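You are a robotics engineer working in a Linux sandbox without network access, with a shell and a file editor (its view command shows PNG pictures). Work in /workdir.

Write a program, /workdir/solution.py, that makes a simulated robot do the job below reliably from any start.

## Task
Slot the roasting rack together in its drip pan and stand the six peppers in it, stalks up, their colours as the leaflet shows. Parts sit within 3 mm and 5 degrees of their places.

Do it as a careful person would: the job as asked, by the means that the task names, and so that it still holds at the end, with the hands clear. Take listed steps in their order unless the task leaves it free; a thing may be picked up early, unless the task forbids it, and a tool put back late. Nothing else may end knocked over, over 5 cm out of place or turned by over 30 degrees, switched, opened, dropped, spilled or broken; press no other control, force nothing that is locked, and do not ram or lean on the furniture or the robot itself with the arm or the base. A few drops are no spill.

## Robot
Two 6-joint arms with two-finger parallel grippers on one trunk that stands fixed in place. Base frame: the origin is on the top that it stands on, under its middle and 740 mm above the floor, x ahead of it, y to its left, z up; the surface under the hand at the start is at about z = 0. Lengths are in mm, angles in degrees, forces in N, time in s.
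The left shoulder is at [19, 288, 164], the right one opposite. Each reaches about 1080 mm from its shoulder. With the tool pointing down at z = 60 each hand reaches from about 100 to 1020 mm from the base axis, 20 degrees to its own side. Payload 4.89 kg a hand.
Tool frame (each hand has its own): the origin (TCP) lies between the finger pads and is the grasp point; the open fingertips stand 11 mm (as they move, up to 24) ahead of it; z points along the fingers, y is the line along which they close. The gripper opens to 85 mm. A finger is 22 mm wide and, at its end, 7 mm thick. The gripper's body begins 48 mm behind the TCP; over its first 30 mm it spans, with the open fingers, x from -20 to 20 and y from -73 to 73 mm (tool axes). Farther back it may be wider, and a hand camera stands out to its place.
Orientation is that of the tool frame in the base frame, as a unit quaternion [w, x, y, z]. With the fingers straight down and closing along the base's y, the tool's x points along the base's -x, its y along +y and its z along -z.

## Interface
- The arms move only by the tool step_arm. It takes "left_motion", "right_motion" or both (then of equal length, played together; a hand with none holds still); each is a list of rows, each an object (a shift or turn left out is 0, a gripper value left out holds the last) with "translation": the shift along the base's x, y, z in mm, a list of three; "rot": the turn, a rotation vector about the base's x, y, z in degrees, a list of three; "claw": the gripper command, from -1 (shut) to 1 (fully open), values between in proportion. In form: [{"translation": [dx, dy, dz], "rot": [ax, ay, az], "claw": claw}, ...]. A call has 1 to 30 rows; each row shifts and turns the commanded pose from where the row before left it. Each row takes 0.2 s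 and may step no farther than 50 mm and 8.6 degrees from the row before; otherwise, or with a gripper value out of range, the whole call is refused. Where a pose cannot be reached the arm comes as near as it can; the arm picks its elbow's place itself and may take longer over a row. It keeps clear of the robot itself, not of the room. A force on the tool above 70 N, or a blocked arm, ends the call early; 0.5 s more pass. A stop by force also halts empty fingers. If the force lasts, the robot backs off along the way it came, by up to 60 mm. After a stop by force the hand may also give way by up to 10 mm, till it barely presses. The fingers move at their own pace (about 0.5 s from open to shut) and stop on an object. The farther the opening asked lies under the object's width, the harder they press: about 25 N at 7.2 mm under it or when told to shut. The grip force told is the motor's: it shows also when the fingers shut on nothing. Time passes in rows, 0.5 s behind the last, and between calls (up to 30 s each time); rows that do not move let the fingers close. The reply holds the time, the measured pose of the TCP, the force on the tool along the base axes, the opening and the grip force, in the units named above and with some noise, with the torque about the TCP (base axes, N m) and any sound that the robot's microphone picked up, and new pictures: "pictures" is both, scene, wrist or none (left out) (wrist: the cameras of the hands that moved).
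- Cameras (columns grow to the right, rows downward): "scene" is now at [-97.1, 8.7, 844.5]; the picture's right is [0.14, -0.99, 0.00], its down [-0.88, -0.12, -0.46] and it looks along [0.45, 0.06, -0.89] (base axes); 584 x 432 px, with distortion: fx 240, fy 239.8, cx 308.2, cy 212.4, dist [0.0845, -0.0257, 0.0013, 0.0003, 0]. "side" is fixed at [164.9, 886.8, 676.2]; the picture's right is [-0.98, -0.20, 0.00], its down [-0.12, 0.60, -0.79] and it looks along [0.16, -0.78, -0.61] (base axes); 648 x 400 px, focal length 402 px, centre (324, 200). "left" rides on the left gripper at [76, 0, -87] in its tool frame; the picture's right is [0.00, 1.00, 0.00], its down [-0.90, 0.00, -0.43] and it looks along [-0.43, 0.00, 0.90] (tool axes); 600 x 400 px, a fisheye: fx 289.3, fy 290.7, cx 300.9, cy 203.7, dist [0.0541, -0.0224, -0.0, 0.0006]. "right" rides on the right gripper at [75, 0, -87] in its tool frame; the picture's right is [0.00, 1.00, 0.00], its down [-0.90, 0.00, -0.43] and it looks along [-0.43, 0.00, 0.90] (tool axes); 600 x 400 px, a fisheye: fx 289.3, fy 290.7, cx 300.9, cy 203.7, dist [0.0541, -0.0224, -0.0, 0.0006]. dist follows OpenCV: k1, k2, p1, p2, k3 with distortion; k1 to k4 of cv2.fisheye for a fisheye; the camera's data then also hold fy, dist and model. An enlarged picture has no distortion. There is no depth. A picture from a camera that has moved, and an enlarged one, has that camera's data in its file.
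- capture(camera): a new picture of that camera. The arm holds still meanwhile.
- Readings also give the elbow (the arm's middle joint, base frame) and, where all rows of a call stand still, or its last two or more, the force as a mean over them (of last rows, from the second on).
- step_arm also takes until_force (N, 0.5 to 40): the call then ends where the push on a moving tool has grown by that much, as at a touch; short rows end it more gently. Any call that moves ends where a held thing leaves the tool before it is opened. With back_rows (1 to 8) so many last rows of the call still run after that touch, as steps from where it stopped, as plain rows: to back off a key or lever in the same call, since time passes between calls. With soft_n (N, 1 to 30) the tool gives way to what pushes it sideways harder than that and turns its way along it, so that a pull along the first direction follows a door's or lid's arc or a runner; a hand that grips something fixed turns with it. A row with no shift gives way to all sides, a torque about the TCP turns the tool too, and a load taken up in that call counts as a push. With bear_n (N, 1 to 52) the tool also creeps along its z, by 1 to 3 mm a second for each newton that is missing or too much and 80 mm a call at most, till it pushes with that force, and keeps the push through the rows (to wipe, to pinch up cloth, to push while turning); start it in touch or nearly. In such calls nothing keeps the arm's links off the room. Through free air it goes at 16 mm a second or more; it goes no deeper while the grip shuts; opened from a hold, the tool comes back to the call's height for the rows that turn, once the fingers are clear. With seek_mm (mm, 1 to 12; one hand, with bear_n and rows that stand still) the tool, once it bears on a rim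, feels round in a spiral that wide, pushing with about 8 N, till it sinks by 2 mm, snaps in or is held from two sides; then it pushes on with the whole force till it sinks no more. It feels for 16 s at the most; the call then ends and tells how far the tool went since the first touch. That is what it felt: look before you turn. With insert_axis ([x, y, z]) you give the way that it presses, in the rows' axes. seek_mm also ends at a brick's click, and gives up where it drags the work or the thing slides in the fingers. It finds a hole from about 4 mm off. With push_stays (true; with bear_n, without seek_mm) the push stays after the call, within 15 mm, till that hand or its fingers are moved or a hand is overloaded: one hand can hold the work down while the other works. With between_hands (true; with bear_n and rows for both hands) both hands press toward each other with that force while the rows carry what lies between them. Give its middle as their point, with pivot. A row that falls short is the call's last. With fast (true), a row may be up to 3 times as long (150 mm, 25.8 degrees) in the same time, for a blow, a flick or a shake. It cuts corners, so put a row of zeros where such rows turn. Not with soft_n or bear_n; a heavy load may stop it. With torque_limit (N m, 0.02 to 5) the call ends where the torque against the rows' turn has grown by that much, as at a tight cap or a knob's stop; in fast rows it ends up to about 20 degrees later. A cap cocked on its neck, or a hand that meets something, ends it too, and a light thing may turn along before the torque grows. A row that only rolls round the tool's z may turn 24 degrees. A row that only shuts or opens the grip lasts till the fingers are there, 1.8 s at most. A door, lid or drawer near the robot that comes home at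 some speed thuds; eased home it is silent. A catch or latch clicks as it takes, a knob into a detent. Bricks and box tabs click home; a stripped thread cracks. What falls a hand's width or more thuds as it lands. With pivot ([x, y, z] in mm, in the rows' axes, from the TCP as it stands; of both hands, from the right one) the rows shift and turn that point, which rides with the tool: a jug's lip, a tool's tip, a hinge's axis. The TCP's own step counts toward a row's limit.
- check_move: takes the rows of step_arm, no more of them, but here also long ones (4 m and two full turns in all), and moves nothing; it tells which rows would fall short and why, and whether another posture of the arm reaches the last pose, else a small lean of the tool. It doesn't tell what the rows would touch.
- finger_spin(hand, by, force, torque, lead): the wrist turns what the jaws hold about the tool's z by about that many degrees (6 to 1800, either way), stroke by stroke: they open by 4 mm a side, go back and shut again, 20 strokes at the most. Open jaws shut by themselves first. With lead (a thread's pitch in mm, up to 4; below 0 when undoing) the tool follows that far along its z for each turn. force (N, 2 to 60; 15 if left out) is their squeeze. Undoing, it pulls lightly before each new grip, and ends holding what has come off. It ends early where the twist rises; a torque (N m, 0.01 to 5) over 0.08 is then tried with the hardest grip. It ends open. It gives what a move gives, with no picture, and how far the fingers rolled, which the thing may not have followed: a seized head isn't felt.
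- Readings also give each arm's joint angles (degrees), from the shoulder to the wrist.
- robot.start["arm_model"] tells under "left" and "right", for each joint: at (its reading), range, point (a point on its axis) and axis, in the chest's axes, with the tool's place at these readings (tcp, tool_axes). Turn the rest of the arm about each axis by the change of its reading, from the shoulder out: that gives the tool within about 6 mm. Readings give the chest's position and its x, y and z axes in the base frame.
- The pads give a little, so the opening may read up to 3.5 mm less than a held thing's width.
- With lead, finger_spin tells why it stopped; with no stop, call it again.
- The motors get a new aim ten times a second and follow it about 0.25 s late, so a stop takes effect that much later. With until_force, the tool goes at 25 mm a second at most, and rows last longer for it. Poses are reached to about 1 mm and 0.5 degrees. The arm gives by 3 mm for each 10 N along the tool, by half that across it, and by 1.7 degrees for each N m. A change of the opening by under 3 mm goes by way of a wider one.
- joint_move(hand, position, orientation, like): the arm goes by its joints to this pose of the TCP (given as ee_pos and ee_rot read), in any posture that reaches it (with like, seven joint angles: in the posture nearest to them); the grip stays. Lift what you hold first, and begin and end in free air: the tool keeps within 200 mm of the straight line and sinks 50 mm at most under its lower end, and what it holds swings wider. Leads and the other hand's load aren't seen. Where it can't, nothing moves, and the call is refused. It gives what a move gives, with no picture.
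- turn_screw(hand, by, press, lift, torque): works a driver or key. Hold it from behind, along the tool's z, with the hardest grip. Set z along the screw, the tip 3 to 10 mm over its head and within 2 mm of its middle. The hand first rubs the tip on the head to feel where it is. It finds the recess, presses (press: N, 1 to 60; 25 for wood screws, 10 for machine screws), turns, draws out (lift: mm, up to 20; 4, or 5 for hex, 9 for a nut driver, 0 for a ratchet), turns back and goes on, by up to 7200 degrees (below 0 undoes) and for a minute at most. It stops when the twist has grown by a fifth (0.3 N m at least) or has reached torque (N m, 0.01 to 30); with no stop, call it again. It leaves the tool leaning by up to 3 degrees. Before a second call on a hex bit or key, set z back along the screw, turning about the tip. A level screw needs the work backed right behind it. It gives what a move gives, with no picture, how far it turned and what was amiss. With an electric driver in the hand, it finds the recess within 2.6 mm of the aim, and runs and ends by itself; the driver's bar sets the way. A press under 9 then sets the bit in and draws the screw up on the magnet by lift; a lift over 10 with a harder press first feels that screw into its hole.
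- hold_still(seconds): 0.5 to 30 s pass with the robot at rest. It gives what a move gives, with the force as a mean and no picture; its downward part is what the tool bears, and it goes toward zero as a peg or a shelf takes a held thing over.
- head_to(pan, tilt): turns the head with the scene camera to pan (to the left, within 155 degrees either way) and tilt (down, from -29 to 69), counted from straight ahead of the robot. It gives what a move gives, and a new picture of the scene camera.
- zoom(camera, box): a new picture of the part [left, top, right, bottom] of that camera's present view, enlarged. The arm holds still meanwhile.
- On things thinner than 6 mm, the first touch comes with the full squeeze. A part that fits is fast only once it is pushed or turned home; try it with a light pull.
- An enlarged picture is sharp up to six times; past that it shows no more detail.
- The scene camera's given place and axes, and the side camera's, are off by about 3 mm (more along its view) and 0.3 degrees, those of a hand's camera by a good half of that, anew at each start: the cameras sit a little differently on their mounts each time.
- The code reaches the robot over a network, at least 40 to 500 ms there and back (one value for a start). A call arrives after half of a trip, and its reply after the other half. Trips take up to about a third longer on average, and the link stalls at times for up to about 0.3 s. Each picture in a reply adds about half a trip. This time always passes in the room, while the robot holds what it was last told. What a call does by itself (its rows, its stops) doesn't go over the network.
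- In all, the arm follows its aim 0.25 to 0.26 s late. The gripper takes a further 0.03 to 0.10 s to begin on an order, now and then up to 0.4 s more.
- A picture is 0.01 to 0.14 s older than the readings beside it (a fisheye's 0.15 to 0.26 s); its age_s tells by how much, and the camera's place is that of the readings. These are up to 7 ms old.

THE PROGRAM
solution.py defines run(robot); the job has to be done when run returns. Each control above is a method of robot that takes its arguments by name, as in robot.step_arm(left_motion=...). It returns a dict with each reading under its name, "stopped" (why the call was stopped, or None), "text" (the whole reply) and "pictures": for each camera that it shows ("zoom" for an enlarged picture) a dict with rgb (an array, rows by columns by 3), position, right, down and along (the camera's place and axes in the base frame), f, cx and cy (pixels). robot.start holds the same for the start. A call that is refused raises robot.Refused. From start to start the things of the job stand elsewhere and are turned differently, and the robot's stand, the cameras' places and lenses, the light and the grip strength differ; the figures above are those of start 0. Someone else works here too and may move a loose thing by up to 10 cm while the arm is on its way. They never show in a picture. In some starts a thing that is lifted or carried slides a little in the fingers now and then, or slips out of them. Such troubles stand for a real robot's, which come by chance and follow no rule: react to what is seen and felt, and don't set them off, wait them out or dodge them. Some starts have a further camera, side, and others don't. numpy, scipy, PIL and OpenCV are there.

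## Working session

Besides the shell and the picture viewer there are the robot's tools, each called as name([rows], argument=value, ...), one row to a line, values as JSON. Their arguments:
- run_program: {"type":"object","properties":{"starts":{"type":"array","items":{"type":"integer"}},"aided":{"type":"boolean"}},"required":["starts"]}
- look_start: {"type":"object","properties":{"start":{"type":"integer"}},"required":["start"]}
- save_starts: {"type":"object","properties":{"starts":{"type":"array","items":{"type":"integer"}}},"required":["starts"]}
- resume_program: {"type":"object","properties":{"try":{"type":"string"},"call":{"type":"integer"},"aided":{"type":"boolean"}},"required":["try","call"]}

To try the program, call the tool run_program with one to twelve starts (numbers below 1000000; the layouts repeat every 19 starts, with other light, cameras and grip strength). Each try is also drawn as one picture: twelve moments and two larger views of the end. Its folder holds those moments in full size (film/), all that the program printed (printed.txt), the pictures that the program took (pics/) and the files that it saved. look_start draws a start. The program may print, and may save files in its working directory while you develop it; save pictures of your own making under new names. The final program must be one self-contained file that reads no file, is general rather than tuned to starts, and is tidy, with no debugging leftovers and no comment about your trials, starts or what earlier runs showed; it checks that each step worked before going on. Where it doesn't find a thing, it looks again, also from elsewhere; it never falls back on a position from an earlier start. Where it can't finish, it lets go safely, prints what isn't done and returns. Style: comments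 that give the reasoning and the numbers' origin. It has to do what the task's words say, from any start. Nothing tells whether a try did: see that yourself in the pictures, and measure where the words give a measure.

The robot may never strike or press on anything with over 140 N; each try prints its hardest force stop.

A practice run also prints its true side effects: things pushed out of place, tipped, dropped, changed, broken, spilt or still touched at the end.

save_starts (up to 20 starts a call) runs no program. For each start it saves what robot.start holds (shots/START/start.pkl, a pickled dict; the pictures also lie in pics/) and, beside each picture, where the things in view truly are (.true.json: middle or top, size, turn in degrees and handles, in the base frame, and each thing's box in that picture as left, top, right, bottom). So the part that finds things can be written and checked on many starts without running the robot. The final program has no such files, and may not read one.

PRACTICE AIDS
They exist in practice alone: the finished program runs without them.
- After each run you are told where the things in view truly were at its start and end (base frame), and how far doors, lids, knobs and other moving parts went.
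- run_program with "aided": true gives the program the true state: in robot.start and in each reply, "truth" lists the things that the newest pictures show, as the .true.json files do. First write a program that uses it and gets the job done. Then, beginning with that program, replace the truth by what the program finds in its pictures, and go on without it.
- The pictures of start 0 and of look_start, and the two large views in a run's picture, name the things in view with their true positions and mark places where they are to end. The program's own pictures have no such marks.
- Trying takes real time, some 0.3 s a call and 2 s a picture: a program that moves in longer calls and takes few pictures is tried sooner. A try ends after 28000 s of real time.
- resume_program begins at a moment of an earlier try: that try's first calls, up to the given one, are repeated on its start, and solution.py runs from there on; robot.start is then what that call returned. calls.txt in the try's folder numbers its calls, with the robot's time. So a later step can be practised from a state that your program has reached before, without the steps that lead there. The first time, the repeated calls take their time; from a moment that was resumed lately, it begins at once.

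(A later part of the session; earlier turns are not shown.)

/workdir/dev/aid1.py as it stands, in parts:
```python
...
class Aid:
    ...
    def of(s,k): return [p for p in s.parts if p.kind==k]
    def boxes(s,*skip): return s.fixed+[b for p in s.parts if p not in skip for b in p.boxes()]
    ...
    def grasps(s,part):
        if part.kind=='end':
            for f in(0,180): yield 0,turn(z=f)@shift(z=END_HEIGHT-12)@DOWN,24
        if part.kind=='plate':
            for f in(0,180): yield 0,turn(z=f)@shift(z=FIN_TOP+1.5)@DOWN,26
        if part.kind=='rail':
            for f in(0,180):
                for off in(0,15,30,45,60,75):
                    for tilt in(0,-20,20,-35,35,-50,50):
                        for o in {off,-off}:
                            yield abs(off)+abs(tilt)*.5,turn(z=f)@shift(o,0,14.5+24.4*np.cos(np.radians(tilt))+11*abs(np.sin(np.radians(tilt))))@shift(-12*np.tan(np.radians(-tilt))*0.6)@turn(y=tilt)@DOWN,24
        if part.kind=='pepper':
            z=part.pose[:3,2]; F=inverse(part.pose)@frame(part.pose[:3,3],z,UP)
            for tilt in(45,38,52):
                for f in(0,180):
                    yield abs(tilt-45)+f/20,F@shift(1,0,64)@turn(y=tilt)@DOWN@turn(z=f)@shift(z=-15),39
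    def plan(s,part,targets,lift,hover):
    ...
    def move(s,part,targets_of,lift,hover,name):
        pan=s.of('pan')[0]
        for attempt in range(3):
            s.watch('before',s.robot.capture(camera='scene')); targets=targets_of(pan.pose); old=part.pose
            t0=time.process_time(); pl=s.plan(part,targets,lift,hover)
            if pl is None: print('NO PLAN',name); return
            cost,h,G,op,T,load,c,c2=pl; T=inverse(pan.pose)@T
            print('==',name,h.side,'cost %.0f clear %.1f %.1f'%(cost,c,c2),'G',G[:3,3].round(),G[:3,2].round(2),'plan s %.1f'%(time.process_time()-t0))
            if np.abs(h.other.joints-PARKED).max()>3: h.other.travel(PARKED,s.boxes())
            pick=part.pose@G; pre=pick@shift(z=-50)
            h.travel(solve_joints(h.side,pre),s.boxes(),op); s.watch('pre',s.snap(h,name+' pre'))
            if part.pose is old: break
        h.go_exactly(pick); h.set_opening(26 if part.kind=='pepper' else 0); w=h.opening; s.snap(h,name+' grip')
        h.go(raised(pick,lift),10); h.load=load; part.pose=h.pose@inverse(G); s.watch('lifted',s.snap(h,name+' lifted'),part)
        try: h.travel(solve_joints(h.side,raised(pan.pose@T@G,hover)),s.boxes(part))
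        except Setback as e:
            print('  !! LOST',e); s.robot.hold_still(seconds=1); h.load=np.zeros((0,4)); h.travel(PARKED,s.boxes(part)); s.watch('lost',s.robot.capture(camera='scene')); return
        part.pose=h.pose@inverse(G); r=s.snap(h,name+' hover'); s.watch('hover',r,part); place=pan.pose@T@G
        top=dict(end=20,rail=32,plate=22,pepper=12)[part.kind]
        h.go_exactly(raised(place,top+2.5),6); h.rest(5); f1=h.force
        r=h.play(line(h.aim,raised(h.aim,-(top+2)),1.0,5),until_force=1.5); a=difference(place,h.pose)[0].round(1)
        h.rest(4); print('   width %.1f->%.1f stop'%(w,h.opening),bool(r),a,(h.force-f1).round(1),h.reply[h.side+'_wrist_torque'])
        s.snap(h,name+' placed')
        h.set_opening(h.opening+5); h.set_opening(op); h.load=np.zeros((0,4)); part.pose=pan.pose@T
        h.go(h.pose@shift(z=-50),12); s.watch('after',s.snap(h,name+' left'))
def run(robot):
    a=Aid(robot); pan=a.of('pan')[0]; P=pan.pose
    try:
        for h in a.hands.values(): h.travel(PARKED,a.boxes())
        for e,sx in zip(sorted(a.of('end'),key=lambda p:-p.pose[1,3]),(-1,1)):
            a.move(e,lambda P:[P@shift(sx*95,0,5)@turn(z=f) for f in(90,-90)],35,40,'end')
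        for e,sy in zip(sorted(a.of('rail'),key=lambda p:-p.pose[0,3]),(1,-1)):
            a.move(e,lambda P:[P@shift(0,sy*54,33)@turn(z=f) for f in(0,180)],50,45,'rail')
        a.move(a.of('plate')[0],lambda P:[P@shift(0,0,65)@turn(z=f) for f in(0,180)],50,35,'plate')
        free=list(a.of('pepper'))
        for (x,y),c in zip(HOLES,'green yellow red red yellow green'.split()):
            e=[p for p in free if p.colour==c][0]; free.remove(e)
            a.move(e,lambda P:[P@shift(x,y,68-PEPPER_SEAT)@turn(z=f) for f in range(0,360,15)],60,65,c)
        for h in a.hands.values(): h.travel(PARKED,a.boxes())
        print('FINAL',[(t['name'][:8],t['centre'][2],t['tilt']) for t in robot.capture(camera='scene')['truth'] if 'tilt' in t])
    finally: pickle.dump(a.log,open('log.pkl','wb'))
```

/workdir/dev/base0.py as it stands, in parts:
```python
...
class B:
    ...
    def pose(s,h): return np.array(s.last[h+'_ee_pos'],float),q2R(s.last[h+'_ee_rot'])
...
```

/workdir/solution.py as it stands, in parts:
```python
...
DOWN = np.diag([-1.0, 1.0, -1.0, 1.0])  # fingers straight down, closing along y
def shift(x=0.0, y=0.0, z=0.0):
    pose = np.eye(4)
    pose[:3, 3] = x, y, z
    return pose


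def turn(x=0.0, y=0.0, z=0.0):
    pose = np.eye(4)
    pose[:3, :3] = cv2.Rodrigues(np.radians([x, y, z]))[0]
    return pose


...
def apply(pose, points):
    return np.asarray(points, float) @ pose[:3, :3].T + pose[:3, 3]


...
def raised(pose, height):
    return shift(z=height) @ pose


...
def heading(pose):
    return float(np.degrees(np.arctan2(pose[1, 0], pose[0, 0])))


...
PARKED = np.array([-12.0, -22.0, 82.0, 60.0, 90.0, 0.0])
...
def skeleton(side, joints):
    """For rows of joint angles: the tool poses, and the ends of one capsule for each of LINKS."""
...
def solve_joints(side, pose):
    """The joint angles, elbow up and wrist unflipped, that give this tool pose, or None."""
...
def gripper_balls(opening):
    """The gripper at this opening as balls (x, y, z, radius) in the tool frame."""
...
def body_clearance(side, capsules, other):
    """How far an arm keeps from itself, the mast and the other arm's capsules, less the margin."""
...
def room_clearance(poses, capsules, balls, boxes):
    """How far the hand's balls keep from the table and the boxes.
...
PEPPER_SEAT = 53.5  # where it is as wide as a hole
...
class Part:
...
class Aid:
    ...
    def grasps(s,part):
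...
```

View /workdir/start0/pics/000_scene.png

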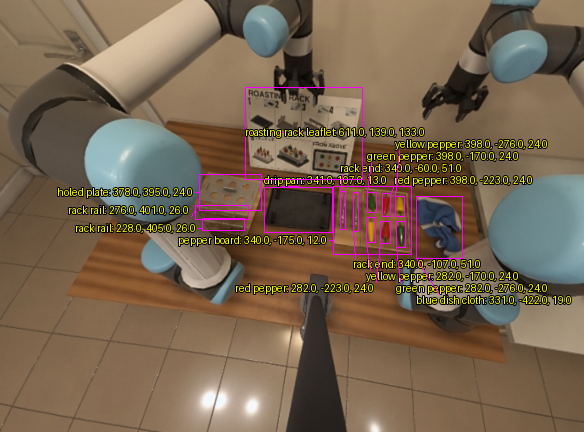

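```bash
cd /workdir; cat shots/0/pics/000_scene.true.json | python3 -c "
import json,sys
d=json.load(sys.stdin)
for t in d['things']: print(t)
print({k:v for k,v in d.items() if k!='things'})"; ls shots/0/pics; cat shots/0/pics/000_scene.json
```

```text
{'name': 'drip pan', 'centre': [341.0, 107.0, 13.0], 'size': [250.0, 170.0, 25.0], 'yaw': -89.0, 'tilt': 0, 'foot_top_z': [0.0, 25.0], 'box': [264, 187, 332, 232]}
{'name': 'rack end', 'centre': [340.0, -60.0, 51.0], 'size': [136.0, 4.0, 82.0], 'yaw': 0.0, 'tilt': 0, 'foot_top_z': [10.0, 92.0], 'box': [340, 191, 345, 229]}
{'name': 'rack rail', 'centre': [228.0, 405.0, 26.0], 'size': [220.0, 4.0, 32.0], 'yaw': -94.0, 'tilt': 0, 'foot_top_z': [10.0, 42.0], 'box': [202, 218, 244, 230]}
{'name': 'rack end', 'centre': [340.0, -107.0, 51.0], 'size': [136.0, 4.0, 82.0], 'yaw': 0.0, 'tilt': 0, 'foot_top_z': [10.0, 92.0], 'box': [353, 192, 358, 231]}
{'name': 'rack rail', 'centre': [276.0, 401.0, 26.0], 'size': [220.0, 4.0, 32.0], 'yaw': -94.0, 'tilt': 0, 'foot_top_z': [10.0, 42.0], 'box': [195, 205, 248, 219]}
{'name': 'holed plate', 'centre': [378.0, 395.0, 24.0], 'size': [216.0, 128.0, 28.0], 'yaw': -94.0, 'tilt': 0, 'foot_top_z': [10.0, 38.0], 'box': [199, 174, 261, 210]}
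{'name': 'red pepper', 'centre': [398.0, -223.0, 24.0], 'size': [31.0, 32.0, 94.0], 'yaw': -4.0, 'tilt': 83, 'foot_top_z': [3.0, 44.0], 'box': [382, 193, 390, 216]}
{'name': 'yellow pepper', 'centre': [282.0, -170.0, 24.0], 'size': [31.0, 32.0, 94.0], 'yaw': 4.0, 'tilt': 83, 'foot_top_z': [3.0, 44.0], 'box': [366, 217, 375, 242]}
{'name': 'green pepper', 'centre': [282.0, -276.0, 24.0], 'size': [31.0, 32.0, 94.0], 'yaw': 3.0, 'tilt': 83, 'foot_top_z': [3.0, 44.0], 'box': [396, 221, 405, 247]}
{'name': 'green pepper', 'centre': [398.0, -170.0, 24.0], 'size': [31.0, 32.0, 94.0], 'yaw': -175.0, 'tilt': 83, 'foot_top_z': [3.0, 44.0], 'box': [367, 192, 376, 212]}
{'name': 'yellow pepper', 'centre': [398.0, -276.0, 24.0], 'size': [31.0, 32.0, 94.0], 'yaw': 178.0, 'tilt': 83, 'foot_top_z': [3.0, 44.0], 'box': [395, 196, 404, 216]}
{'name': 'red pepper', 'centre': [282.0, -223.0, 24.0], 'size': [31.0, 32.0, 94.0], 'yaw': 174.0, 'tilt': 83, 'foot_top_z': [3.0, 44.0], 'box': [380, 221, 390, 243]}
{'name': 'roasting rack leaflet', 'centre': [611.0, 139.0, 133.0], 'size': [420.0, 193.0, 265.0], 'yaw': -90.0, 'tilt': 0, 'foot_top_z': [0.0, 265.0], 'box': [245, 87, 362, 179]}
{'name': 'blue dish cloth', 'centre': [331.0, -422.0, 19.0], 'corners': [[226.0, -422.0, 1.0], [221.0, -468.0, 6.0], [440.0, -460.0, 13.0], [451.0, -348.0, 16.0]], 'top_z': 60.0, 'box': [416, 196, 462, 258]}
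{'name': 'pepper board', 'centre': [340.0, -175.0, 12.0], 'size': [270.0, 250.0, 24.0], 'yaw': -90.0, 'tilt': 0, 'foot_top_z': [0.0, 24.0], 'box': [333, 186, 411, 254]}
{'time_s': 0.0}
000_left.json
000_left.png
000_left.true.json
000_right.json
000_right.png
000_right.true.json
000_scene.json
000_scene.png
000_scene.true.json
000_side.json
000_side.png
000_side.true.json
{"position": [-97.1, 8.7, 844.5], "right": [0.1382, -0.9904, 0.0], "down": [-0.8798, -0.1228, -0.4592], "along": [0.4548, 0.0635, -0.8883], "f": 240.0, "cx": 308.2, "cy": 212.4, "fy": 239.8, "dist": [0.0845, -0.0257, 0.0013, 0.0003, 0], "model": "radial", "age_s": 0.017}
```

```bash
cd /workdir; cat src/10* src/20* src/30* src/40* dev/aid1.py > solution.py; cat > dev/t_rail.py <<'EOF'
import glob,json,sys
exec(open('solution.py').read())
class FR:
    def __init__(s,k):
        s.start=pickle.load(open(f'shots/{k}/start.pkl','rb')); s.start['truth']=[t for f in glob.glob(f'shots/{k}/pics/*.true.json') for t in json.load(open(f))['things']]
for k in range(19):
    a=Aid(FR(k)); P=a.of('pan')[0].pose
    r=sorted(a.of('rail'),key=lambda p:p.pose[0,3])
    print(k,'pan',P[:2,3],round(heading(P)),'rails',[(*p.pose[:2,3],round(heading(p.pose))) for p in r][:1], 'plate',[(p.pose[:3,3].round().tolist(),round(heading(p.pose))) for p in a.of('plate')][:1])
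for k in (2,6):
    a=Aid(FR(k)); part=min(a.of('rail'),key=lambda p:p.pose[0,3]); B=a.boxes(part); h=a.hands['left']
    far=max(a.of('rail'),key=lambda p:p.pose[0,3]); B=a.boxes(part,far)
    Q=part.pose if part.pose[1,0]>0 else part.pose@turn(z=180)
    for f in (0,180):
      print('start',k,'flip',f)
      for off in (0,30,45,60,75,90,100):
        row=[]
        for tilt in (20,30,40,50,60,70):
            T=Q@shift(off,0,14.5+24.4*np.cos(np.radians(tilt))+11*abs(np.sin(np.radians(tilt))))@shift(12*np.tan(np.radians(tilt))*0.6)@turn(y=tilt)@DOWN@turn(z=f)
            o=[]
            for X in (T,raised(T,50)):
                q=solve_joints('left',X)
                if q is None: o.append('  --/--  '); continue
                poses,caps=skeleton('left',q); oth=skeleton('right',PARKED)[1][0]
                o.append('%4d/%-4d'%(body_clearance('left',caps,oth)[0],room_clearance(poses,caps,gripper_balls(24),B)[0]))
            row.append(''.join(o))
        print(off,'|'.join(row))
EOF
python3 dev/t_rail.py 2>&1 | sed 's/np.float64//g'
```

```text
0 pan [341. 107.] -89 rails [((228.0), (405.0), -94)] plate [([378.0, 395.0, 10.0], -94)]
1 pan [339. 125.] -1 rails [((240.0), (405.0), -90)] plate [([415.0, 406.0, 10.0], 92)]
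2 pan [295. 162.] -96 rails [((188.0), (464.0), -94)] plate [([337.0, 455.0, 10.0], -94)]
3 pan [321. 166.] -83 rails [((243.0), (468.0), -92)] plate [([484.0, 477.0, 0.0], 0)]
4 pan [313. 168.] 99 rails [((190.0), (455.0), -90)] plate [([340.0, 455.0, 10.0], -90)]
5 pan [248. 156.] 93 rails [((196.0), (459.0), -88)] plate [([346.0, 464.0, 10.0], -88)]
6 pan [208. 109.] -5 rails [((198.0), (409.0), -86)] plate [([347.0, 419.0, 10.0], -86)]
7 pan [285. 120.] 3 rails [((231.0), (402.0), -95)] plate [([380.0, 388.0, 10.0], -95)]
8 pan [310. 174.] -85 rails [((205.0), (462.0), -89)] plate [([355.0, 466.0, 10.0], -89)]
9 pan [254. 182.] 164 rails [((240.0), (455.0), -90)] plate [([396.0, 462.0, 10.0], 78)]
10 pan [280. 155.] -17 rails [((194.0), (461.0), -86)] plate [([341.0, 500.0, 10.0], -75)]
11 pan [297. 114.] 104 rails [((186.0), (417.0), -92)] plate [([336.0, 411.0, 10.0], -92)]
12 pan [ 96. 186.] -160 rails [((190.0), (455.0), -90)] plate [([413.0, 465.0, 10.0], 177)]
13 pan [308. 165.] -96 rails [((190.0), (455.0), -90)] plate [([340.0, 455.0, 10.0], -90)]
14 pan [272. 178.] -23 rails [((192.0), (464.0), -93)] plate [([342.0, 456.0, 10.0], -93)]
15 pan [279. 173.] -98 rails [((190.0), (460.0), -88)] plate [([340.0, 466.0, 10.0], -88)]
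16 pan [262. 178.] 89 rails [((192.0), (461.0), -91)] plate [([342.0, 460.0, 10.0], -91)]
17 pan [301. 118.] -155 rails [((228.0), (421.0), -97)] plate [([377.0, 401.0, 10.0], -97)]
18 pan [237. 188.] -180 rails [((186.0), (459.0), -87)] plate [([391.0, 507.0, 10.0], 174)]
start 2 flip 0
0 -116/5    -66/53  | -92/5    -54/53  | -68/5    -40/53  | -44/5    -30/53  | -19/2    -25/52  |  -6/-23  -18/26  
30  -88/5    -56/53  | -63/5    -37/53  | -38/5    -18/53  | -14/5     -7/53  |  10/2     -3/52  |  15/-23    4/26  
45  -73/5    -47/53  | -48/5    -26/53  | -23/5     -5/53  |   1/5      4/53  |  21/2      9/52  |  27/-23   17/26  
60  -57/5    -36/53  | -33/5    -14/53  |  -8/5      7/53  |  16/5     17/53  |  34/2     22/52  |  40/-23   30/26  
75  -42/9    -24/55  | -17/10    -1/55  |   6/11    20/55  |  31/10    31/54  |  46/2     35/52  |  53/-23   44/26  
90  -27/15   -11/60  |  -2/15    11/60  |  21/15    34/59  |  46/15    44/59  |  59/2     49/52  |  66/-23   57/26  
100  -16/15    -2/64  |   7/15    21/65  |  31/15    43/64  |  56/15    54/64  |  68/2     58/52  |  75/-23   67/26  
start 2 flip 180
0   --/--    --/--  |  --/--    --/--  |  --/--    --/--  |  --/--    --/--  |  --/--    --/--  |  --/--    --/--  
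30   --/--    --/--  |  --/--    --/--  |  --/--    --/--  |  --/--    --/--  |  --/--    --/--  |  --/--    --/--  
45   --/--    --/--  |  --/--    --/--  |  --/--    --/--  |  --/--    --/--  |  --/--    --/--  |  --/--    --/--  
60   --/--    --/--  |  --/--    --/--  |  --/--    --/--  |  --/--    --/--  |  --/--    --/--  |  --/--    --/--  
75   --/--    --/--  |  --/--    --/--  |  --/--    --/--  |  --/--    --/--  |  --/--    --/--  |  --/--    --/--  
90   --/--    --/--  |  --/--    --/--  |  --/--    --/--  |  --/--    --/--  |  --/--    --/--  |  --/--    --/--  
100   --/--    --/--  |  --/--    --/--  |  --/--    --/--  |  --/--    --/--  |  --/--    --/--  |  --/--    --/--  
start 6 flip 0
0 -116/5   -117/53  |-113/6   -106/53  |-113/6    -93/53  |-107/6    -80/53  | -86/2    -65/52  | -58/-23  -47/26  
30 -113/5    -89/53  |-110/6    -77/53  |-101/6    -65/53  | -80/6    -53/53  | -56/2    -44/52  | -28/-23  -38/26  
45 -114/5    -75/53  |-108/6    -62/53  | -88/6    -52/53  | -65/6    -42/53  | -41/2    -38/52  | -13/-23  -31/26  
60 -116/6    -66/53  | -96/6    -56/53  | -74/6    -44/53  | -51/6    -34/53  | -26/2    -30/52  |  -4/-23  -23/26  
75 -106/10   -64/56  | -83/11   -50/55  | -59/11   -34/55  | -36/11   -24/55  | -11/2    -20/52  |   4/-23  -12/26  
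90  -92/15   -58/61  | -68/15   -41/61  | -45/15   -23/60  | -21/15   -13/60  |   3/2     -8/52  |  14/-23   -1/26  
100  -82/15   -53/64  | -59/15   -34/65  | -35/15   -15/65  | -11/15    -5/64  |  13/2     -1/52  |  21/-23    6/26  
start 6 flip 180
0   --/--    --/--  |  --/--    --/--  |  --/--    --/--  |  --/--    --/--  |  --/--    --/--  |  --/--    --/--  
30   --/--    --/--  |  --/--    --/--  |  --/--    --/--  |  --/--    --/--  |  --/--    --/--  |  --/--    --/--  
45   --/--    --/--  |  --/--    --/--  |  --/--    --/--  |  --/--    --/--  |  --/--    --/--  |  --/--    --/--  
60   --/--    --/--  |  --/--    --/--  |  --/--    --/--  |  --/--    --/--  |  --/--    --/--  |  --/--    --/--  
75   --/--    --/--  |  --/--    --/--  |  --/--    --/--  |  --/--    --/--  |  --/--    --/--  |  --/--    --/--  
90   --/--    --/--  |  --/--    --/--  |  --/--    --/--  |  --/--    --/--  |  --/--    --/--  |  --/--    --/--  
100   --/--    --/--  |  --/--    --/--  |  --/--    --/--  |  --/--    --/--  |  --/--    --/--  |  --/--    --/--  
```

```bash
cd /workdir; python3 - <<'EOF'
s=open('dev/aid1.py').read()
s=s.replace("for tilt in(0,-20,20,-35,35,-50,50):","for tilt in(0,-20,20,-30,30,-40,40,-50,50,-60,60):")
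s=s.replace("68-PEPPER_SEAT)@turn(z=f) for f in range(0,360,15)","68-PEPPER_SEAT+3)@turn(z=f) for f in range(0,360,30)")
s=s.replace("for tilt in(45,38,52):","for tilt in(45,38):").replace("@shift(z=-15),39","@shift(z=-16.5),39")
s=s.replace("part.pose=pan.pose@T\n","part.pose=pan.pose@T@shift(z=-3*(part.kind=='pepper'))\n")
s=s.replace("-(top+2)),1.0,5)","-(top+2.5*(part.kind=='pepper' )+2*(part.kind!='pepper'))),1.0,5)")
open('dev/aid1.py','w').write(s)
s=open('dev/t_plan.py').read()
s=s.replace("68-PEPPER_SEAT)@turn(z=f) for f in range(0,360,15)","68-PEPPER_SEAT+3)@turn(z=f) for f in range(0,360,30)")
open('dev/t_plan.py','w').write(s)
EOF
cat src/10* src/20* src/30* src/40* dev/aid1.py > solution.py; (time python3 dev/t_plan.py 0 1 2 3 4 5 6 7 8) > /tmp/a.txt 2>&1 & (time python3 dev/t_plan.py 9 10 11 12 13 14 15 16 17 18) > /tmp/b.txt 2>&1; wait; cat /tmp/a.txt /tmp/b.txt
```

```text
0 r3 l1 r5(0,0) r20(-15,0) l4 l19c2/2 l18c6/2 l19c3/2 NONE NONE l18c6/2
1 r4 l4 r6(0,0) r7(0,0) l3 l20c2/2 l20c6/2 r27c6/2 NONE NONE l18c6/2
2 r4 r2 r5(0,0) NONE l4 l19c2/2 l18c6/2 r18c6/2 NONE NONE r17c6/2
3 r3 r1 r15(2,-20) r21(15,0) l3 l20c2/2 l18c6/2 r17c6/2 NONE l19c2/2 r18c6/2
4 l1 r4 r5(0,0) NONE l5 l18c2/2 l19c6/2 l23c2/2 NONE NONE l20c6/2
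5 l0 r4 r5(0,0) NONE l5 l19c2/2 l19c6/2 r26c5/1 NONE NONE l20c6/2
6 r3 l4 r6(0,0) l72(51,-39) l4 l20c2/2 l20c6/2 r27c4/2 NONE NONE NONE
7 r4 l4 r6(0,0) r22(-15,0) l3 l20c2/2 l20c6/2 NONE NONE NONE l18c6/2
8 r3 r1 r14(2,-20) NONE l4 l20c2/2 l18c6/2 r17c6/2 NONE NONE r18c6/2

real	0m51.782s
user	0m51.367s
sys	0m0.128s
9 l3 l6 l15(-2,20) r7(0,0) l4 l19c2/2 r17c6/2 l22c1/2 NONE l20c2/2 l22c6/1
10 l4 l3 r16(2,-20) NONE l4 l19c2/2 l20c6/2 r22c6/2 NONE NONE l18c6/2
11 l1 r4 r5(0,0) NONE r5 l19c2/2 r19c6/2 NONE NONE NONE NONE
12 l6 l5 l60(-47,20) NONE l7 l19c2/2 l19c6/2 NONE NONE NONE l22c6/1
13 r4 r2 r5(0,0) NONE l4 l19c2/2 l18c6/2 r18c6/2 NONE NONE r18c6/2
14 l5 l3 r7(0,0) NONE l4 l20c2/2 l20c6/2 NONE NONE NONE r18c6/2
15 r4 r2 r5(0,0) NONE l4 l19c2/2 l18c5/2 r18c6/2 NONE NONE r18c6/2
16 r1 r4 r32(15,0) NONE l4 l19c2/2 l19c6/2 l23c6/2 NONE NONE l20c6/2
17 l5 l4 r6(0,0) r5(0,0) l2 l19c2/2 l18c6/2 r27c6/2 NONE NONE l19c6/2
18 l4 l6 r8(0,0) NONE l5 l19c2/2 l18c6/2 r27c6/2 NONE NONE l22c6/1

real	1m5.269s
user	1m4.758s
sys	0m0.116s
```

```bash
cd /workdir; cat > dev/t_pep.py <<'EOF'
import glob,json,sys
exec(open('solution.py').read())
class FR:
    def __init__(s,k):
        s.start=pickle.load(open(f'shots/{k}/start.pkl','rb')); s.start['truth']=[t for f in glob.glob(f'shots/{k}/pics/*.true.json') for t in json.load(open(f))['things']]
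def cl(h,T,B,op=39):
    q=solve_joints(h.side,T)
    if q is None: return '   --   '
    poses,caps=skeleton(h.side,q); oth=skeleton(h.other.side,PARKED)[1][0]
    return '%4d/%-3d'%(body_clearance(h.side,caps,oth)[0],room_clearance(poses,caps,gripper_balls(op),B)[0])
for k in map(int,sys.argv[1:]):
    a=Aid(FR(k)); P=a.of('pan')[0].pose
    for e in a.of('end')+a.of('rail')+a.of('plate'): a.parts.remove(e)
    for p in a.of('pepper'):
        print(p.colour,apply(p.pose,[0,0,47]).round(),round(heading(p.pose)),[h.side[0]+cl(h,p.pose@G,a.boxes(p)) for c,G,op in list(a.grasps(p))[:2] for h in a.hands.values()])
    a.parts.append(Part('plate',P@shift(z=65)))
    for c,G,op in list(a.grasps(p))[:2]:
      for h in a.hands.values():
        print(h.side,[cl(h,P@shift(0,-32,68-PEPPER_SEAT+3)@turn(z=f-heading(P)-heading(turn(0,0,0)))@G,a.boxes(p)) for f in range(0,360,30)], (P@turn(z=-heading(P))@G)[:3,2].round(2))
EOF
python3 dev/t_pep.py 0 6 11 12
```

```text
red [ 398. -223.   24.] -4 ['l 136/6  ', 'r   --   ', 'l 130/6  ', 'r 102/6  ']
yellow [ 282. -170.   24.] 4 ['l 138/5  ', 'r 125/5  ', 'l 116/5  ', 'r 106/5  ']
green [ 282. -276.   24.] 3 ['l 127/1  ', 'r   --   ', 'l  95/1  ', 'r  91/1  ']
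green [ 398. -170.   24.] -175 ['l  28/6  ', 'r  18/6  ', 'l  28/6  ', 'r  18/6  ']
yellow [ 398. -276.   24.] 178 ['l -11/1  ', 'r   --   ', 'l -11/1  ', 'r   --   ']
red [ 282. -223.   24.] 174 ['l -57/6  ', 'r   --   ', 'l -57/6  ', 'r   --   ']
left ['  38/2  ', '  23/2  ', '  -2/1  ', '  23/1  ', '  62/-4 ', '  93/-3 ', ' 116/0  ', ' 131/-3 ', ' 119/-4 ', '  21/1  ', '   --   ', '   --   '] [ 0.71 -0.   -0.71]
right ['  28/2  ', '  38/2  ', '   --   ', ' 140/1  ', ' 150/-4 ', ' 151/-3 ', ' 133/0  ', ' 110/-3 ', '  82/-4 ', '  41/1  ', '   3/1  ', ' -12/2  '] [ 0.71 -0.   -0.71]
left ['  38/2  ', '  31/2  ', '  65/1  ', '  83/1  ', '  96/-4 ', '   --   ', ' 134/0  ', ' 131/-3 ', ' 119/-4 ', '  21/1  ', '   --   ', '   --   '] [ 0.71 -0.   -0.71]
right ['  28/2  ', '  38/2  ', '  94/1  ', ' 126/1  ', ' 141/-4 ', ' 146/-3 ', ' 141/0  ', ' 129/-3 ', '   --   ', '  68/1  ', '  21/1  ', ' -12/2  '] [ 0.71 -0.   -0.71]
red [ 348. -223.   24.] -4 ['l 137/3  ', 'r   --   ', 'l 132/3  ', 'r 103/11 ']
yellow [ 232. -170.   24.] 4 ['l 108/13 ', 'r 126/13 ', 'l  72/13 ', 'r 108/13 ']
green [ 232. -276.   24.] 3 ['l  93/8  ', 'r   --   ', 'l  45/8  ', 'r  77/8  ']
green [ 348. -170.   24.] -175 ['l  -5/8  ', 'r   --   ', 'l  -5/8  ', 'r   --   ']
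yellow [ 348. -276.   24.] 178 ['l -44/12 ', 'r   --   ', 'l -44/12 ', 'r   --   ']
red [ 232. -223.   24.] 174 ['l -78/8  ', 'r   --   ', 'l -78/8  ', 'r   --   ']
left ['  16/1  ', '   3/2  ', '   6/2  ', '  43/2  ', '  74/2  ', '  91/1  ', ' 113/0  ', ' 124/-5 ', '  56/-3 ', '   --   ', '   --   ', '   --   '] [ 0.71 -0.   -0.71]
right [' -11/1  ', '  19/2  ', '   --   ', '  50/2  ', '  74/2  ', '  91/1  ', '  97/0  ', '  63/-5 ', '  33/-3 ', '  -1/0  ', ' -60/-4 ', ' -27/-4 '] [ 0.71 -0.   -0.71]
left ['  -4/1  ', ' -27/2  ', '  29/2  ', '  50/2  ', '   --   ', '   --   ', ' 113/0  ', ' 124/-5 ', '  56/-3 ', '   --   ', '   --   ', '   --   '] [ 0.71 -0.   -0.71]
right [' -11/1  ', ' -27/2  ', '  29/2  ', '  50/2  ', '  74/2  ', '  91/1  ', '  97/0  ', '  63/-5 ', '   --   ', '  -1/0  ', ' -60/-4 ', ' -27/-4 '] [ 0.71 -0.   -0.71]
red [ 346. -229.   24.] -5 ['l 137/-5 ', 'r   --   ', 'l 132/-5 ', 'r 103/6  ']
yellow [ 231. -174.   24.] 3 ['l 105/5  ', 'r 127/5  ', 'l  69/5  ', 'r 108/5  ']
green [ 229. -280.   24.] 2 ['l  90/1  ', 'r   --   ', 'l  42/1  ', 'r  71/1  ']
green [ 347. -176.   24.] -176 ['l  -8/6  ', 'r   --   ', 'l  -8/6  ', 'r   --   ']
yellow [ 346. -282.   24.] 177 ['l -47/1  ', 'r   --   ', 'l -47/1  ', 'r   --   ']
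red [ 231. -227.   24.] 173 ['l -80/6  ', 'r   --   ', 'l -80/6  ', 'r   --   ']
left ['  43/-2 ', '  28/-3 ', '  -2/-5 ', '  18/-2 ', '  58/1  ', '  90/2  ', ' 113/2  ', ' 131/2  ', ' 129/2  ', '  33/1  ', '   --   ', '   --   '] [ 0.71 -0.   -0.71]
right ['  28/-2 ', '  44/-3 ', '   --   ', ' 150/-2 ', ' 150/1  ', ' 151/2  ', ' 133/2  ', ' 109/2  ', '  79/2  ', '  39/1  ', '   2/-3 ', '  -5/-5 '] [ 0.71 -0.   -0.71]
left ['  43/-2 ', '  29/-3 ', '  61/-5 ', '  82/-2 ', '  94/1  ', '   --   ', ' 133/2  ', ' 131/2  ', ' 129/2  ', '  33/1  ', '   --   ', '   --   '] [ 0.71 -0.   -0.71]
right ['  28/-2 ', '  44/-3 ', ' 100/-5 ', ' 126/-2 ', ' 141/1  ', ' 146/2  ', ' 141/2  ', ' 129/2  ', '   --   ', '  74/1  ', '  37/-3 ', '  -5/-5 '] [ 0.71 -0.   -0.71]
red [ 348. -173.   24.] -4 ['l 136/0  ', 'r 127/11 ', 'l 130/0  ', 'r 109/11 ']
yellow [ 232. -120.   24.] 4 ['l 124/13 ', 'r 131/13 ', 'l 102/13 ', 'r 114/13 ']
green [ 232. -226.   24.] 3 ['l  97/8  ', 'r   --   ', 'l  50/8  ', 'r 100/8  ']
green [ 348. -120.   24.] -175 ['l  27/8  ', 'r  35/8  ', 'l  27/8  ', 'r  35/8  ']
yellow [ 348. -226.   24.] 178 ['l -22/12 ', 'r   --   ', 'l -22/12 ', 'r   --   ']
red [ 232. -173.   24.] 174 ['l -29/8  ', 'r   --   ', 'l -29/8  ', 'r   --   ']
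left ['   8/1  ', '   0/-1 ', ' -19/-5 ', '  50/-3 ', '  58/-1 ', '  47/-4 ', '  -6/-3 ', ' -83/1  ', '   --   ', '   --   ', '   --   ', '   --   '] [ 0.71  0.   -0.71]
right [' -48/1  ', ' -79/-1 ', ' -31/-5 ', ' -23/-3 ', ' -25/-1 ', ' -37/-4 ', ' -61/-3 ', ' -84/1  ', '-100/2  ', '-135/2  ', '-102/2  ', ' -80/2  '] [ 0.71  0.   -0.71]
left ['   8/1  ', '   1/-1 ', ' -19/-5 ', '   7/-3 ', '   --   ', '   --   ', '  -6/-3 ', ' -83/1  ', '   --   ', '   --   ', '   --   ', '   --   '] [ 0.71  0.   -0.71]
right [' -48/1  ', ' -79/-1 ', ' -31/-5 ', ' -13/-3 ', ' -20/-1 ', ' -37/-4 ', ' -61/-3 ', ' -84/1  ', '   --   ', '   --   ', '-102/2  ', ' -80/2  '] [ 0.71  0.   -0.71]
```

run_program(starts=[1,9], aided=true)

```text
start 1: the program ran to its end; ended at 361 s after 226 calls; force stops 0; side effects: none; picture: runs/012_start1/film.png
truly, at the start (base frame, mm): drip pan middle [339.0, 125.0, 13.0], turned -1.0 degrees; rack end middle [340.0, -60.0, 51.0], turned 0.0 degrees; rack rail middle [240.0, 405.0, 26.0], turned -90.0 degrees; rack end middle [340.0, -107.0, 51.0], turned 0.0 degrees; rack rail middle [288.0, 405.0, 26.0], turned -90.0 degrees; holed plate middle [415.0, 406.0, 24.0], turned 92.0 degrees; red pepper middle [398.0, -223.0, 24.0], turned -4.0 degrees; yellow pepper middle [282.0, -170.0, 24.0], turned 4.0 degrees; green pepper middle [282.0, -276.0, 24.0], turned 3.0 degrees; green pepper middle [398.0, -170.0, 24.0], turned -175.0 degrees; yellow pepper middle [398.0, -276.0, 24.0], turned 178.0 degrees; red pepper middle [282.0, -223.0, 24.0], turned 174.0 degrees; roasting rack leaflet middle [605.0, 155.0, 133.0], turned -91.0 degrees; blue dish cloth middle [331.0, -422.0, 19.0]; pepper board middle [340.0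, -175.0, 12.0], turned -90.0 degrees; rack board middle [340.0, 405.0, 11.0], turned -90.0 degrees
truly, at the end (base frame, mm): drip pan middle [339.0, 125.0, 13.0], turned -1.0 degrees; rack end middle [244.0, 127.0, 46.0], turned 88.0 degrees; rack rail middle [338.0, 71.0, 49.0], turned 179.0 degrees; rack end middle [434.0, 122.0, 46.0], turned 89.0 degrees; rack rail middle [268.0, 405.0, 19.0], turned -90.0 degrees; holed plate middle [339.0, 125.0, 79.0], turned -1.0 degrees; red pepper middle [395.0, 156.0, 67.0], turned 114.0 degrees; yellow pepper middle [340.0, 157.0, 67.0], turned 179.0 degrees; green pepper middle [283.0, 158.0, 67.0], turned 118.0 degrees; green pepper middle [394.0, 92.0, 67.0], turned 89.0 degrees; yellow pepper middle [398.0, -276.0, 24.0], turned 177.0 degrees; red pepper middle [282.0, -223.0, 24.0], turned 173.0 degrees
fter green pepper  off by [0. 1. 5.] now [284. 159.  67.] 119.0 1 t=236
  !! before rack rail  off by [ 0.  0. -7.] now [268. 405.  19.] -90.0 118 t=236
== yellow left cost 21 clear 5.5 2.0 G [-13.   0.  76.] [ 0.71 -0.   -0.71] plan s 0.9
  !! pre rack rail  off by [ 0.  0. -7.] now [268. 405.  19.] -90.0 118 t=243
  !! lifted rack rail  off by [ 0.  0. -7.] now [268. 405.  19.] -90.0 118 t=250
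  !! hover rack rail  off by [ 0.  0. -7.] now [268. 405.  19.] -90.0 118 t=261
   width 31.8->31.8 stop True [-0.  -0.3 13.8] [0.8 0.2 0.4] [-0.01, -0.02, 0.02]
  !! after rack rail  off by [ 0.  0. -7.] now [268. 405.  19.] -90.0 118 t=275
  !! after yellow pepper  off by [ 0. -1.  5.] now [340. 156.  67.] 178.0 1 t=275
  !! before rack rail  off by [ 0.  0. -7.] now [268. 405.  19.] -90.0 118 t=275
== red right cost 28 clear 6.1 2.1 G [-13.  -0.  76.] [ 0.71  0.   -0.71] plan s 0.2
  !! pre rack rail  off by [ 0.  0. -7.] now [268. 405.  19.] -90.0 118 t=280
  !! lifted rack rail  off by [ 0.  0. -7.] now [268. 405.  19.] -90.0 118 t=280
  !! hover rack rail  off by [ 0.  0. -7.] now [268. 405.  19.] -90.0 118 t=280
   width 31.6->31.6 stop True [-0.6 -0.7  2.4] [-0.2 -0.1  0. ] [-0.03, -0.02, -0.01]
  !! after rack rail  off by [ 0.  0. -7.] now [268. 405.  19.] -90.0 118 t=280
  !! after red pepper  off by [-1. -1.  5.] now [395. 155.  67.] 114.0 0 t=280
  !! before rack rail  off by [ 0.  0. -7.] now [268. 405.  19.] -90.0 118 t=280
NO PLAN red
  !! before rack rail  off by [ 0.  0. -7.] now [268. 405.  19.] -90.0 118 t=280
NO PLAN yellow
  !! before rack rail  off by [ 0.  0. -7.] now [268. 405.  19.] -90.0 118 t=280
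== green left cost 18 clear 6.1 2.1 G [-13.   0.  76.] [ 0.71 -0.   -0.71] plan s 0.9
  !! pre rack rail  off by [ 0.  0. -7.] now [268. 405.  19.] -90.0 118 t=327
  !! lifted rack rail  off by [ 0.  0. -7.] now [268. 405.  19.] -90.0 118 t=334
  !! hover rack rail  off by [ 0.  0. -7.] now [268. 405.  19.] -90.0 118 t=342
   width 31.5->31.5 stop True [ 0.4  0.4 13.4] [-0.3 -0.9 -0.2] [0.01, -0.02, -0.02]
  !! after rack rail  off by [ 0.  0. -7.] now [268. 405.  19.] -90.0 118 t=355
  !! after green pepper  off by [-0. -0.  5.] now [394.  92.  67.] 89.0 1 t=355
FINAL [('drip pan', 13.0, 0), ('rack end', 46.0, 0), ('rack rai', 49.0, 0), ('rack end', 46.0, 0), ('rack rai', 19.0, 118), ('holed pl', 79.0, 0), ('red pepp', 67.0, 0), ('yellow p', 67.0, 1), ('green pe', 67.0, 0), ('green pe', 67.0, 1), ('yellow p', 24.0, 84), ('red pepp', 24.0, 84)]

start 9: the program ran to its end; ended at 430 s after 254 calls; force stops 0; side effects: none; picture: runs/012_start9/film.png
truly, at the start (base frame, mm): drip pan middle [254.0, 182.0, 13.0], turned 164.0 degrees; rack end middle [340.0, -10.0, 51.0], turned 0.0 degrees; rack rail middle [240.0, 455.0, 26.0], turned -90.0 degrees; rack end middle [340.0, -57.0, 51.0], turned 0.0 degrees; rack rail middle [288.0, 455.0, 26.0], turned -90.0 degrees; holed plate middle [396.0, 462.0, 24.0], turned 78.0 degrees; red pepper middle [398.0, -173.0, 24.0], turned -4.0 degrees; yellow pepper middle [282.0, -120.0, 24.0], turned 4.0 degrees; green pepper middle [282.0, -226.0, 24.0], turned 3.0 degrees; green pepper middle [398.0, -120.0, 24.0], turned -175.0 degrees; yellow pepper middle [398.0, -226.0, 24.0], turned 178.0 degrees; red pepper middle [282.0, -173.0, 24.0], turned 174.0 degrees; roasting rack leaflet middle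 [609.0, 190.0, 133.0], turned -92.0 degrees; pepper board middle [340.0, -125.0, 12.0], turned -90.0 degrees; blue dish cloth middle [331.0, -372.0, 19.0]; rack board middle [340.0, 455.0, 11.0], turned -90.0 degrees
truly, at the end (base frame, mm): drip pan middle [254.0, 181.0, 13.0], turned 163.0 degrees; rack end middle [344.0, 153.0, 46.0], turned 73.0 degrees; rack rail middle [269.0, 232.0, 49.0], turned -17.0 degrees; rack end middle [162.0, 208.0, 46.0], turned 73.0 degrees; rack rail middle [238.0, 129.0, 49.0], turned 163.0 degrees; holed plate middle [254.0, 181.0, 79.0], turned -17.0 degrees; red pepper middle [191.0, 167.0, 67.0], turned 73.0 degrees; yellow pepper middle [244.0, 150.0, 67.0], turned 45.0 degrees; green pepper middle [298.0, 134.0, 67.0], turned 101.0 degrees; green pepper middle [210.0, 228.0, 67.0], turned 72.0 degrees; yellow pepper middle [263.0, 211.0, 68.0], turned 162.0 degrees; red pepper middle [282.0, -173.0, 24.0], turned 174.0 degrees
end left cost 6 clear 31.9 18.6 G [ 0.  0. 70.] [ 0.  0. -1.] plan s 0.1
   width 4.2->4.2 stop True [-0.2 -0.6 16.7] [-0.6  0.7  1.3] [0.0, 0.01, -0.06]
== rail left cost 15 clear 5.8 39.3 G [-3.  0. 41.] [ 0.34  0.   -0.94] plan s 0.6
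   width 4.0->4.0 stop True [ 0.7 -0.2  6.9] [ 0.8 -0.1  0.4] [0.04, -0.01, -0.03]
== rail right cost 7 clear 5.1 38.3 G [ 0.  0. 39.] [ 0.  0. -1.] plan s 0.1
   width 4.0->4.0 stop True [ 0.4 -0.7 15.5] [ 0.5 -0.1  1.1] [-0.02, 0.0, -0.01]
== plate left cost 4 clear 4.8 32.6 G [ 0.  0. 30.] [ 0.  0. -1.] plan s 0.0
   width 6.1->6.1 stop True [-0.6  0.1 22.6] [-0.6  0.2 -0.2] [0.04, 0.0, -0.01]
== green left cost 19 clear 1.9 2.1 G [-13.   0.  76.] [ 0.71 -0.   -0.71] plan s 0.8
   width 31.8->31.8 stop True [ 0.5 -0.4  3.2] [ 0.8 -0.1 -1.5] [-0.02, 0.0, -0.02]
  !! after green pepper  off by [-0.  0.  6.] now [299. 136.  68.] 103.0 0 t=253
== yellow right cost 18 clear 5.5 2.1 G [-13.   0.  76.] [ 0.71 -0.   -0.71] plan s 1.0
   width 31.5->31.5 stop True [-0.3 -0.1  3.3] [-0.4 -0.3 -0.2] [0.01, 0.01, 0.0]
  !! after yellow pepper  off by [-0.  1.  6.] now [245. 152.  68.] 45.0 1 t=258
== red left cost 22 clear 0.7 2.1 G [-13.  -0.  76.] [ 0.71  0.   -0.71] plan s 0.9
   width 31.8->31.8 stop True [ 0.5 -0.3  3.3] [-1.1 -0.5  0. ] [0.02, 0.04, 0.0]
  !! after red pepper  off by [-0.  0.  5.] now [191. 167.  67.] 74.0 1 t=344
NO PLAN red
== yellow left cost 21 clear 1.6 2.0 G [-13.  -0.  76.] [ 0.71  0.   -0.71] plan s 0.4
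   width 31.8->31.8 stop True [ 0.3 -0.5  4.8] [ 0.1 -1.3 -0.1] [0.03, 0.01, 0.02]
  !! after rack end  off by [-0. -3.  0.] now [345. 153.  46.] 73.0 0 t=382
  !! after holed plate  off by [ 0. -3.  0.] now [254. 179.  79.] -17.0 0 t=382
  !! after yellow pepper  off by [ 0. -3. -1.] now [245. 149.  67.] 45.0 1 t=382
  !! after green pepper  off by [-1. -3. -1.] now [298. 133.  67.] 102.0 0 t=382
  !! after yellow pepper  off by [ 0. -3.  6.] now [263. 210.  68.] 162.0 8 t=382
== green left cost 21 clear 6.1 1.5 G [-13.   0.  76.] [ 0.71 -0.   -0.71] plan s 1.6
   width 31.7->31.7 stop True [ 0.9 -0.   9.7] [-0.9 -0.9  0.2] [-0.07, 0.04, -0.02]
  !! after green pepper  off by [ 1. -0.  5.] now [210. 228.  67.] 72.0 0 t=423
FINAL [('drip pan', 13.0, 0), ('rack end', 46.0, 0), ('rack rai', 49.0, 0), ('rack end', 46.0, 0), ('rack rai', 49.0, 0), ('holed pl', 79.0, 0), ('red pepp', 67.0, 1), ('yellow p', 67.0, 1), ('green pe', 67.0, 0), ('green pe', 67.0, 0), ('yellow p', 68.0, 8), ('red pepp', 24.0, 83)]
```

```bash
cd /workdir; grep -v "now \[268" runs/012_start1/printed.txt | head -40; echo; head -12 runs/012_start9/printed.txt
```

```text
== end right cost 4 clear 8.4 35.0 G [ 0.  0. 70.] [ 0.  0. -1.] plan s 0.1
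   width 4.0->4.0 stop True [-0.2  0.1 17.9] [ 0.8  1.2 -0.1] [-0.02, 0.02, 0.02]
== end left cost 4 clear 31.9 35.0 G [ 0.  0. 70.] [ 0.  0. -1.] plan s 0.1
   width 4.3->4.3 stop True [-0.1  0.4 18.3] [-0.4  0.3  0.3] [0.01, 0.0, -0.01]
== rail right cost 6 clear 5.1 38.3 G [ 0.  0. 39.] [ 0.  0. -1.] plan s 0.1
  !! LOST the right hand was stopped on its way: stopped in row 1 (right hand): the held thing left the tool; the commanded pose is now the measured one
== rail right cost 7 clear 5.1 38.3 G [ 0.  0. 39.] [ 0.  0. -1.] plan s 0.1
   width 4.2->4.2 stop False [0.  0.3 0.7] [ 1.   0.  -0.7] [0.0, -0.03, 0.0]
== plate left cost 4 clear 4.8 32.6 G [ 0.  0. 30.] [ 0.  0. -1.] plan s 0.2
   width 6.1->6.1 stop True [-0.2 -0.4  9.7] [ 0.1 -0.1  1. ] [-0.02, 0.0, -0.04]
== green left cost 20 clear 1.9 2.1 G [-13.   0.  76.] [ 0.71 -0.   -0.71] plan s 0.8
   width 31.6->31.6 stop True [-0.1  0.3  2. ] [ 0.1 -0.6 -0.1] [0.01, 0.02, 0.01]
  !! after green pepper  off by [0. 1. 5.] now [284. 159.  67.] 119.0 1 t=236
== yellow left cost 21 clear 5.5 2.0 G [-13.   0.  76.] [ 0.71 -0.   -0.71] plan s 0.9
   width 31.8->31.8 stop True [-0.  -0.3 13.8] [0.8 0.2 0.4] [-0.01, -0.02, 0.02]
  !! after yellow pepper  off by [ 0. -1.  5.] now [340. 156.  67.] 178.0 1 t=275
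== red right cost 28 clear 6.1 2.1 G [-13.  -0.  76.] [ 0.71  0.   -0.71] plan s 0.2
   width 31.6->31.6 stop True [-0.6 -0.7  2.4] [-0.2 -0.1  0. ] [-0.03, -0.02, -0.01]
  !! after red pepper  off by [-1. -1.  5.] now [395. 155.  67.] 114.0 0 t=280
NO PLAN red
NO PLAN yellow
== green left cost 18 clear 6.1 2.1 G [-13.   0.  76.] [ 0.71 -0.   -0.71] plan s 0.9
   width 31.5->31.5 stop True [ 0.4  0.4 13.4] [-0.3 -0.9 -0.2] [0.01, -0.02, -0.02]
  !! after green pepper  off by [-0. -0.  5.] now [394.  92.  67.] 89.0 1 t=355
FINAL [('drip pan', 13.0, 0), ('rack end', 46.0, 0), ('rack rai', 49.0, 0), ('rack end', 46.0, 0), ('rack rai', 19.0, 118), ('holed pl', 79.0, 0), ('red pepp', 67.0, 0), ('yellow p', 67.0, 1), ('green pe', 67.0, 0), ('green pe', 67.0, 1), ('yellow p', 24.0, 84), ('red pepp', 24.0, 84)]

== end left cost 4 clear 8.4 35.0 G [ 0.  0. 70.] [ 0.  0. -1.] plan s 0.1
   width 4.2->4.2 stop True [-0.   0.1 18.9] [-0.2  0.  -0.1] [0.01, 0.04, -0.05]
== end left cost 6 clear 31.9 18.6 G [ 0.  0. 70.] [ 0.  0. -1.] plan s 0.1
   width 4.2->4.2 stop True [-0.2 -0.6 16.7] [-0.6  0.7  1.3] [0.0, 0.01, -0.06]
== rail left cost 15 clear 5.8 39.3 G [-3.  0. 41.] [ 0.34  0.   -0.94] plan s 0.6
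   width 4.0->4.0 stop True [ 0.7 -0.2  6.9] [ 0.8 -0.1  0.4] [0.04, -0.01, -0.03]
== rail right cost 7 clear 5.1 38.3 G [ 0.  0. 39.] [ 0.  0. -1.] plan s 0.1
   width 4.0->4.0 stop True [ 0.4 -0.7 15.5] [ 0.5 -0.1  1.1] [-0.02, 0.0, -0.01]
== plate left cost 4 clear 4.8 32.6 G [ 0.  0. 30.] [ 0.  0. -1.] plan s 0.0
   width 6.1->6.1 stop True [-0.6  0.1 22.6] [-0.6  0.2 -0.2] [0.04, 0.0, -0.01]
== green left cost 19 clear 1.9 2.1 G [-13.   0.  76.] [ 0.71 -0.   -0.71] plan s 0.8
   width 31.8->31.8 stop True [ 0.5 -0.4  3.2] [ 0.8 -0.1 -1.5] [-0.02, 0.0, -0.02]
```

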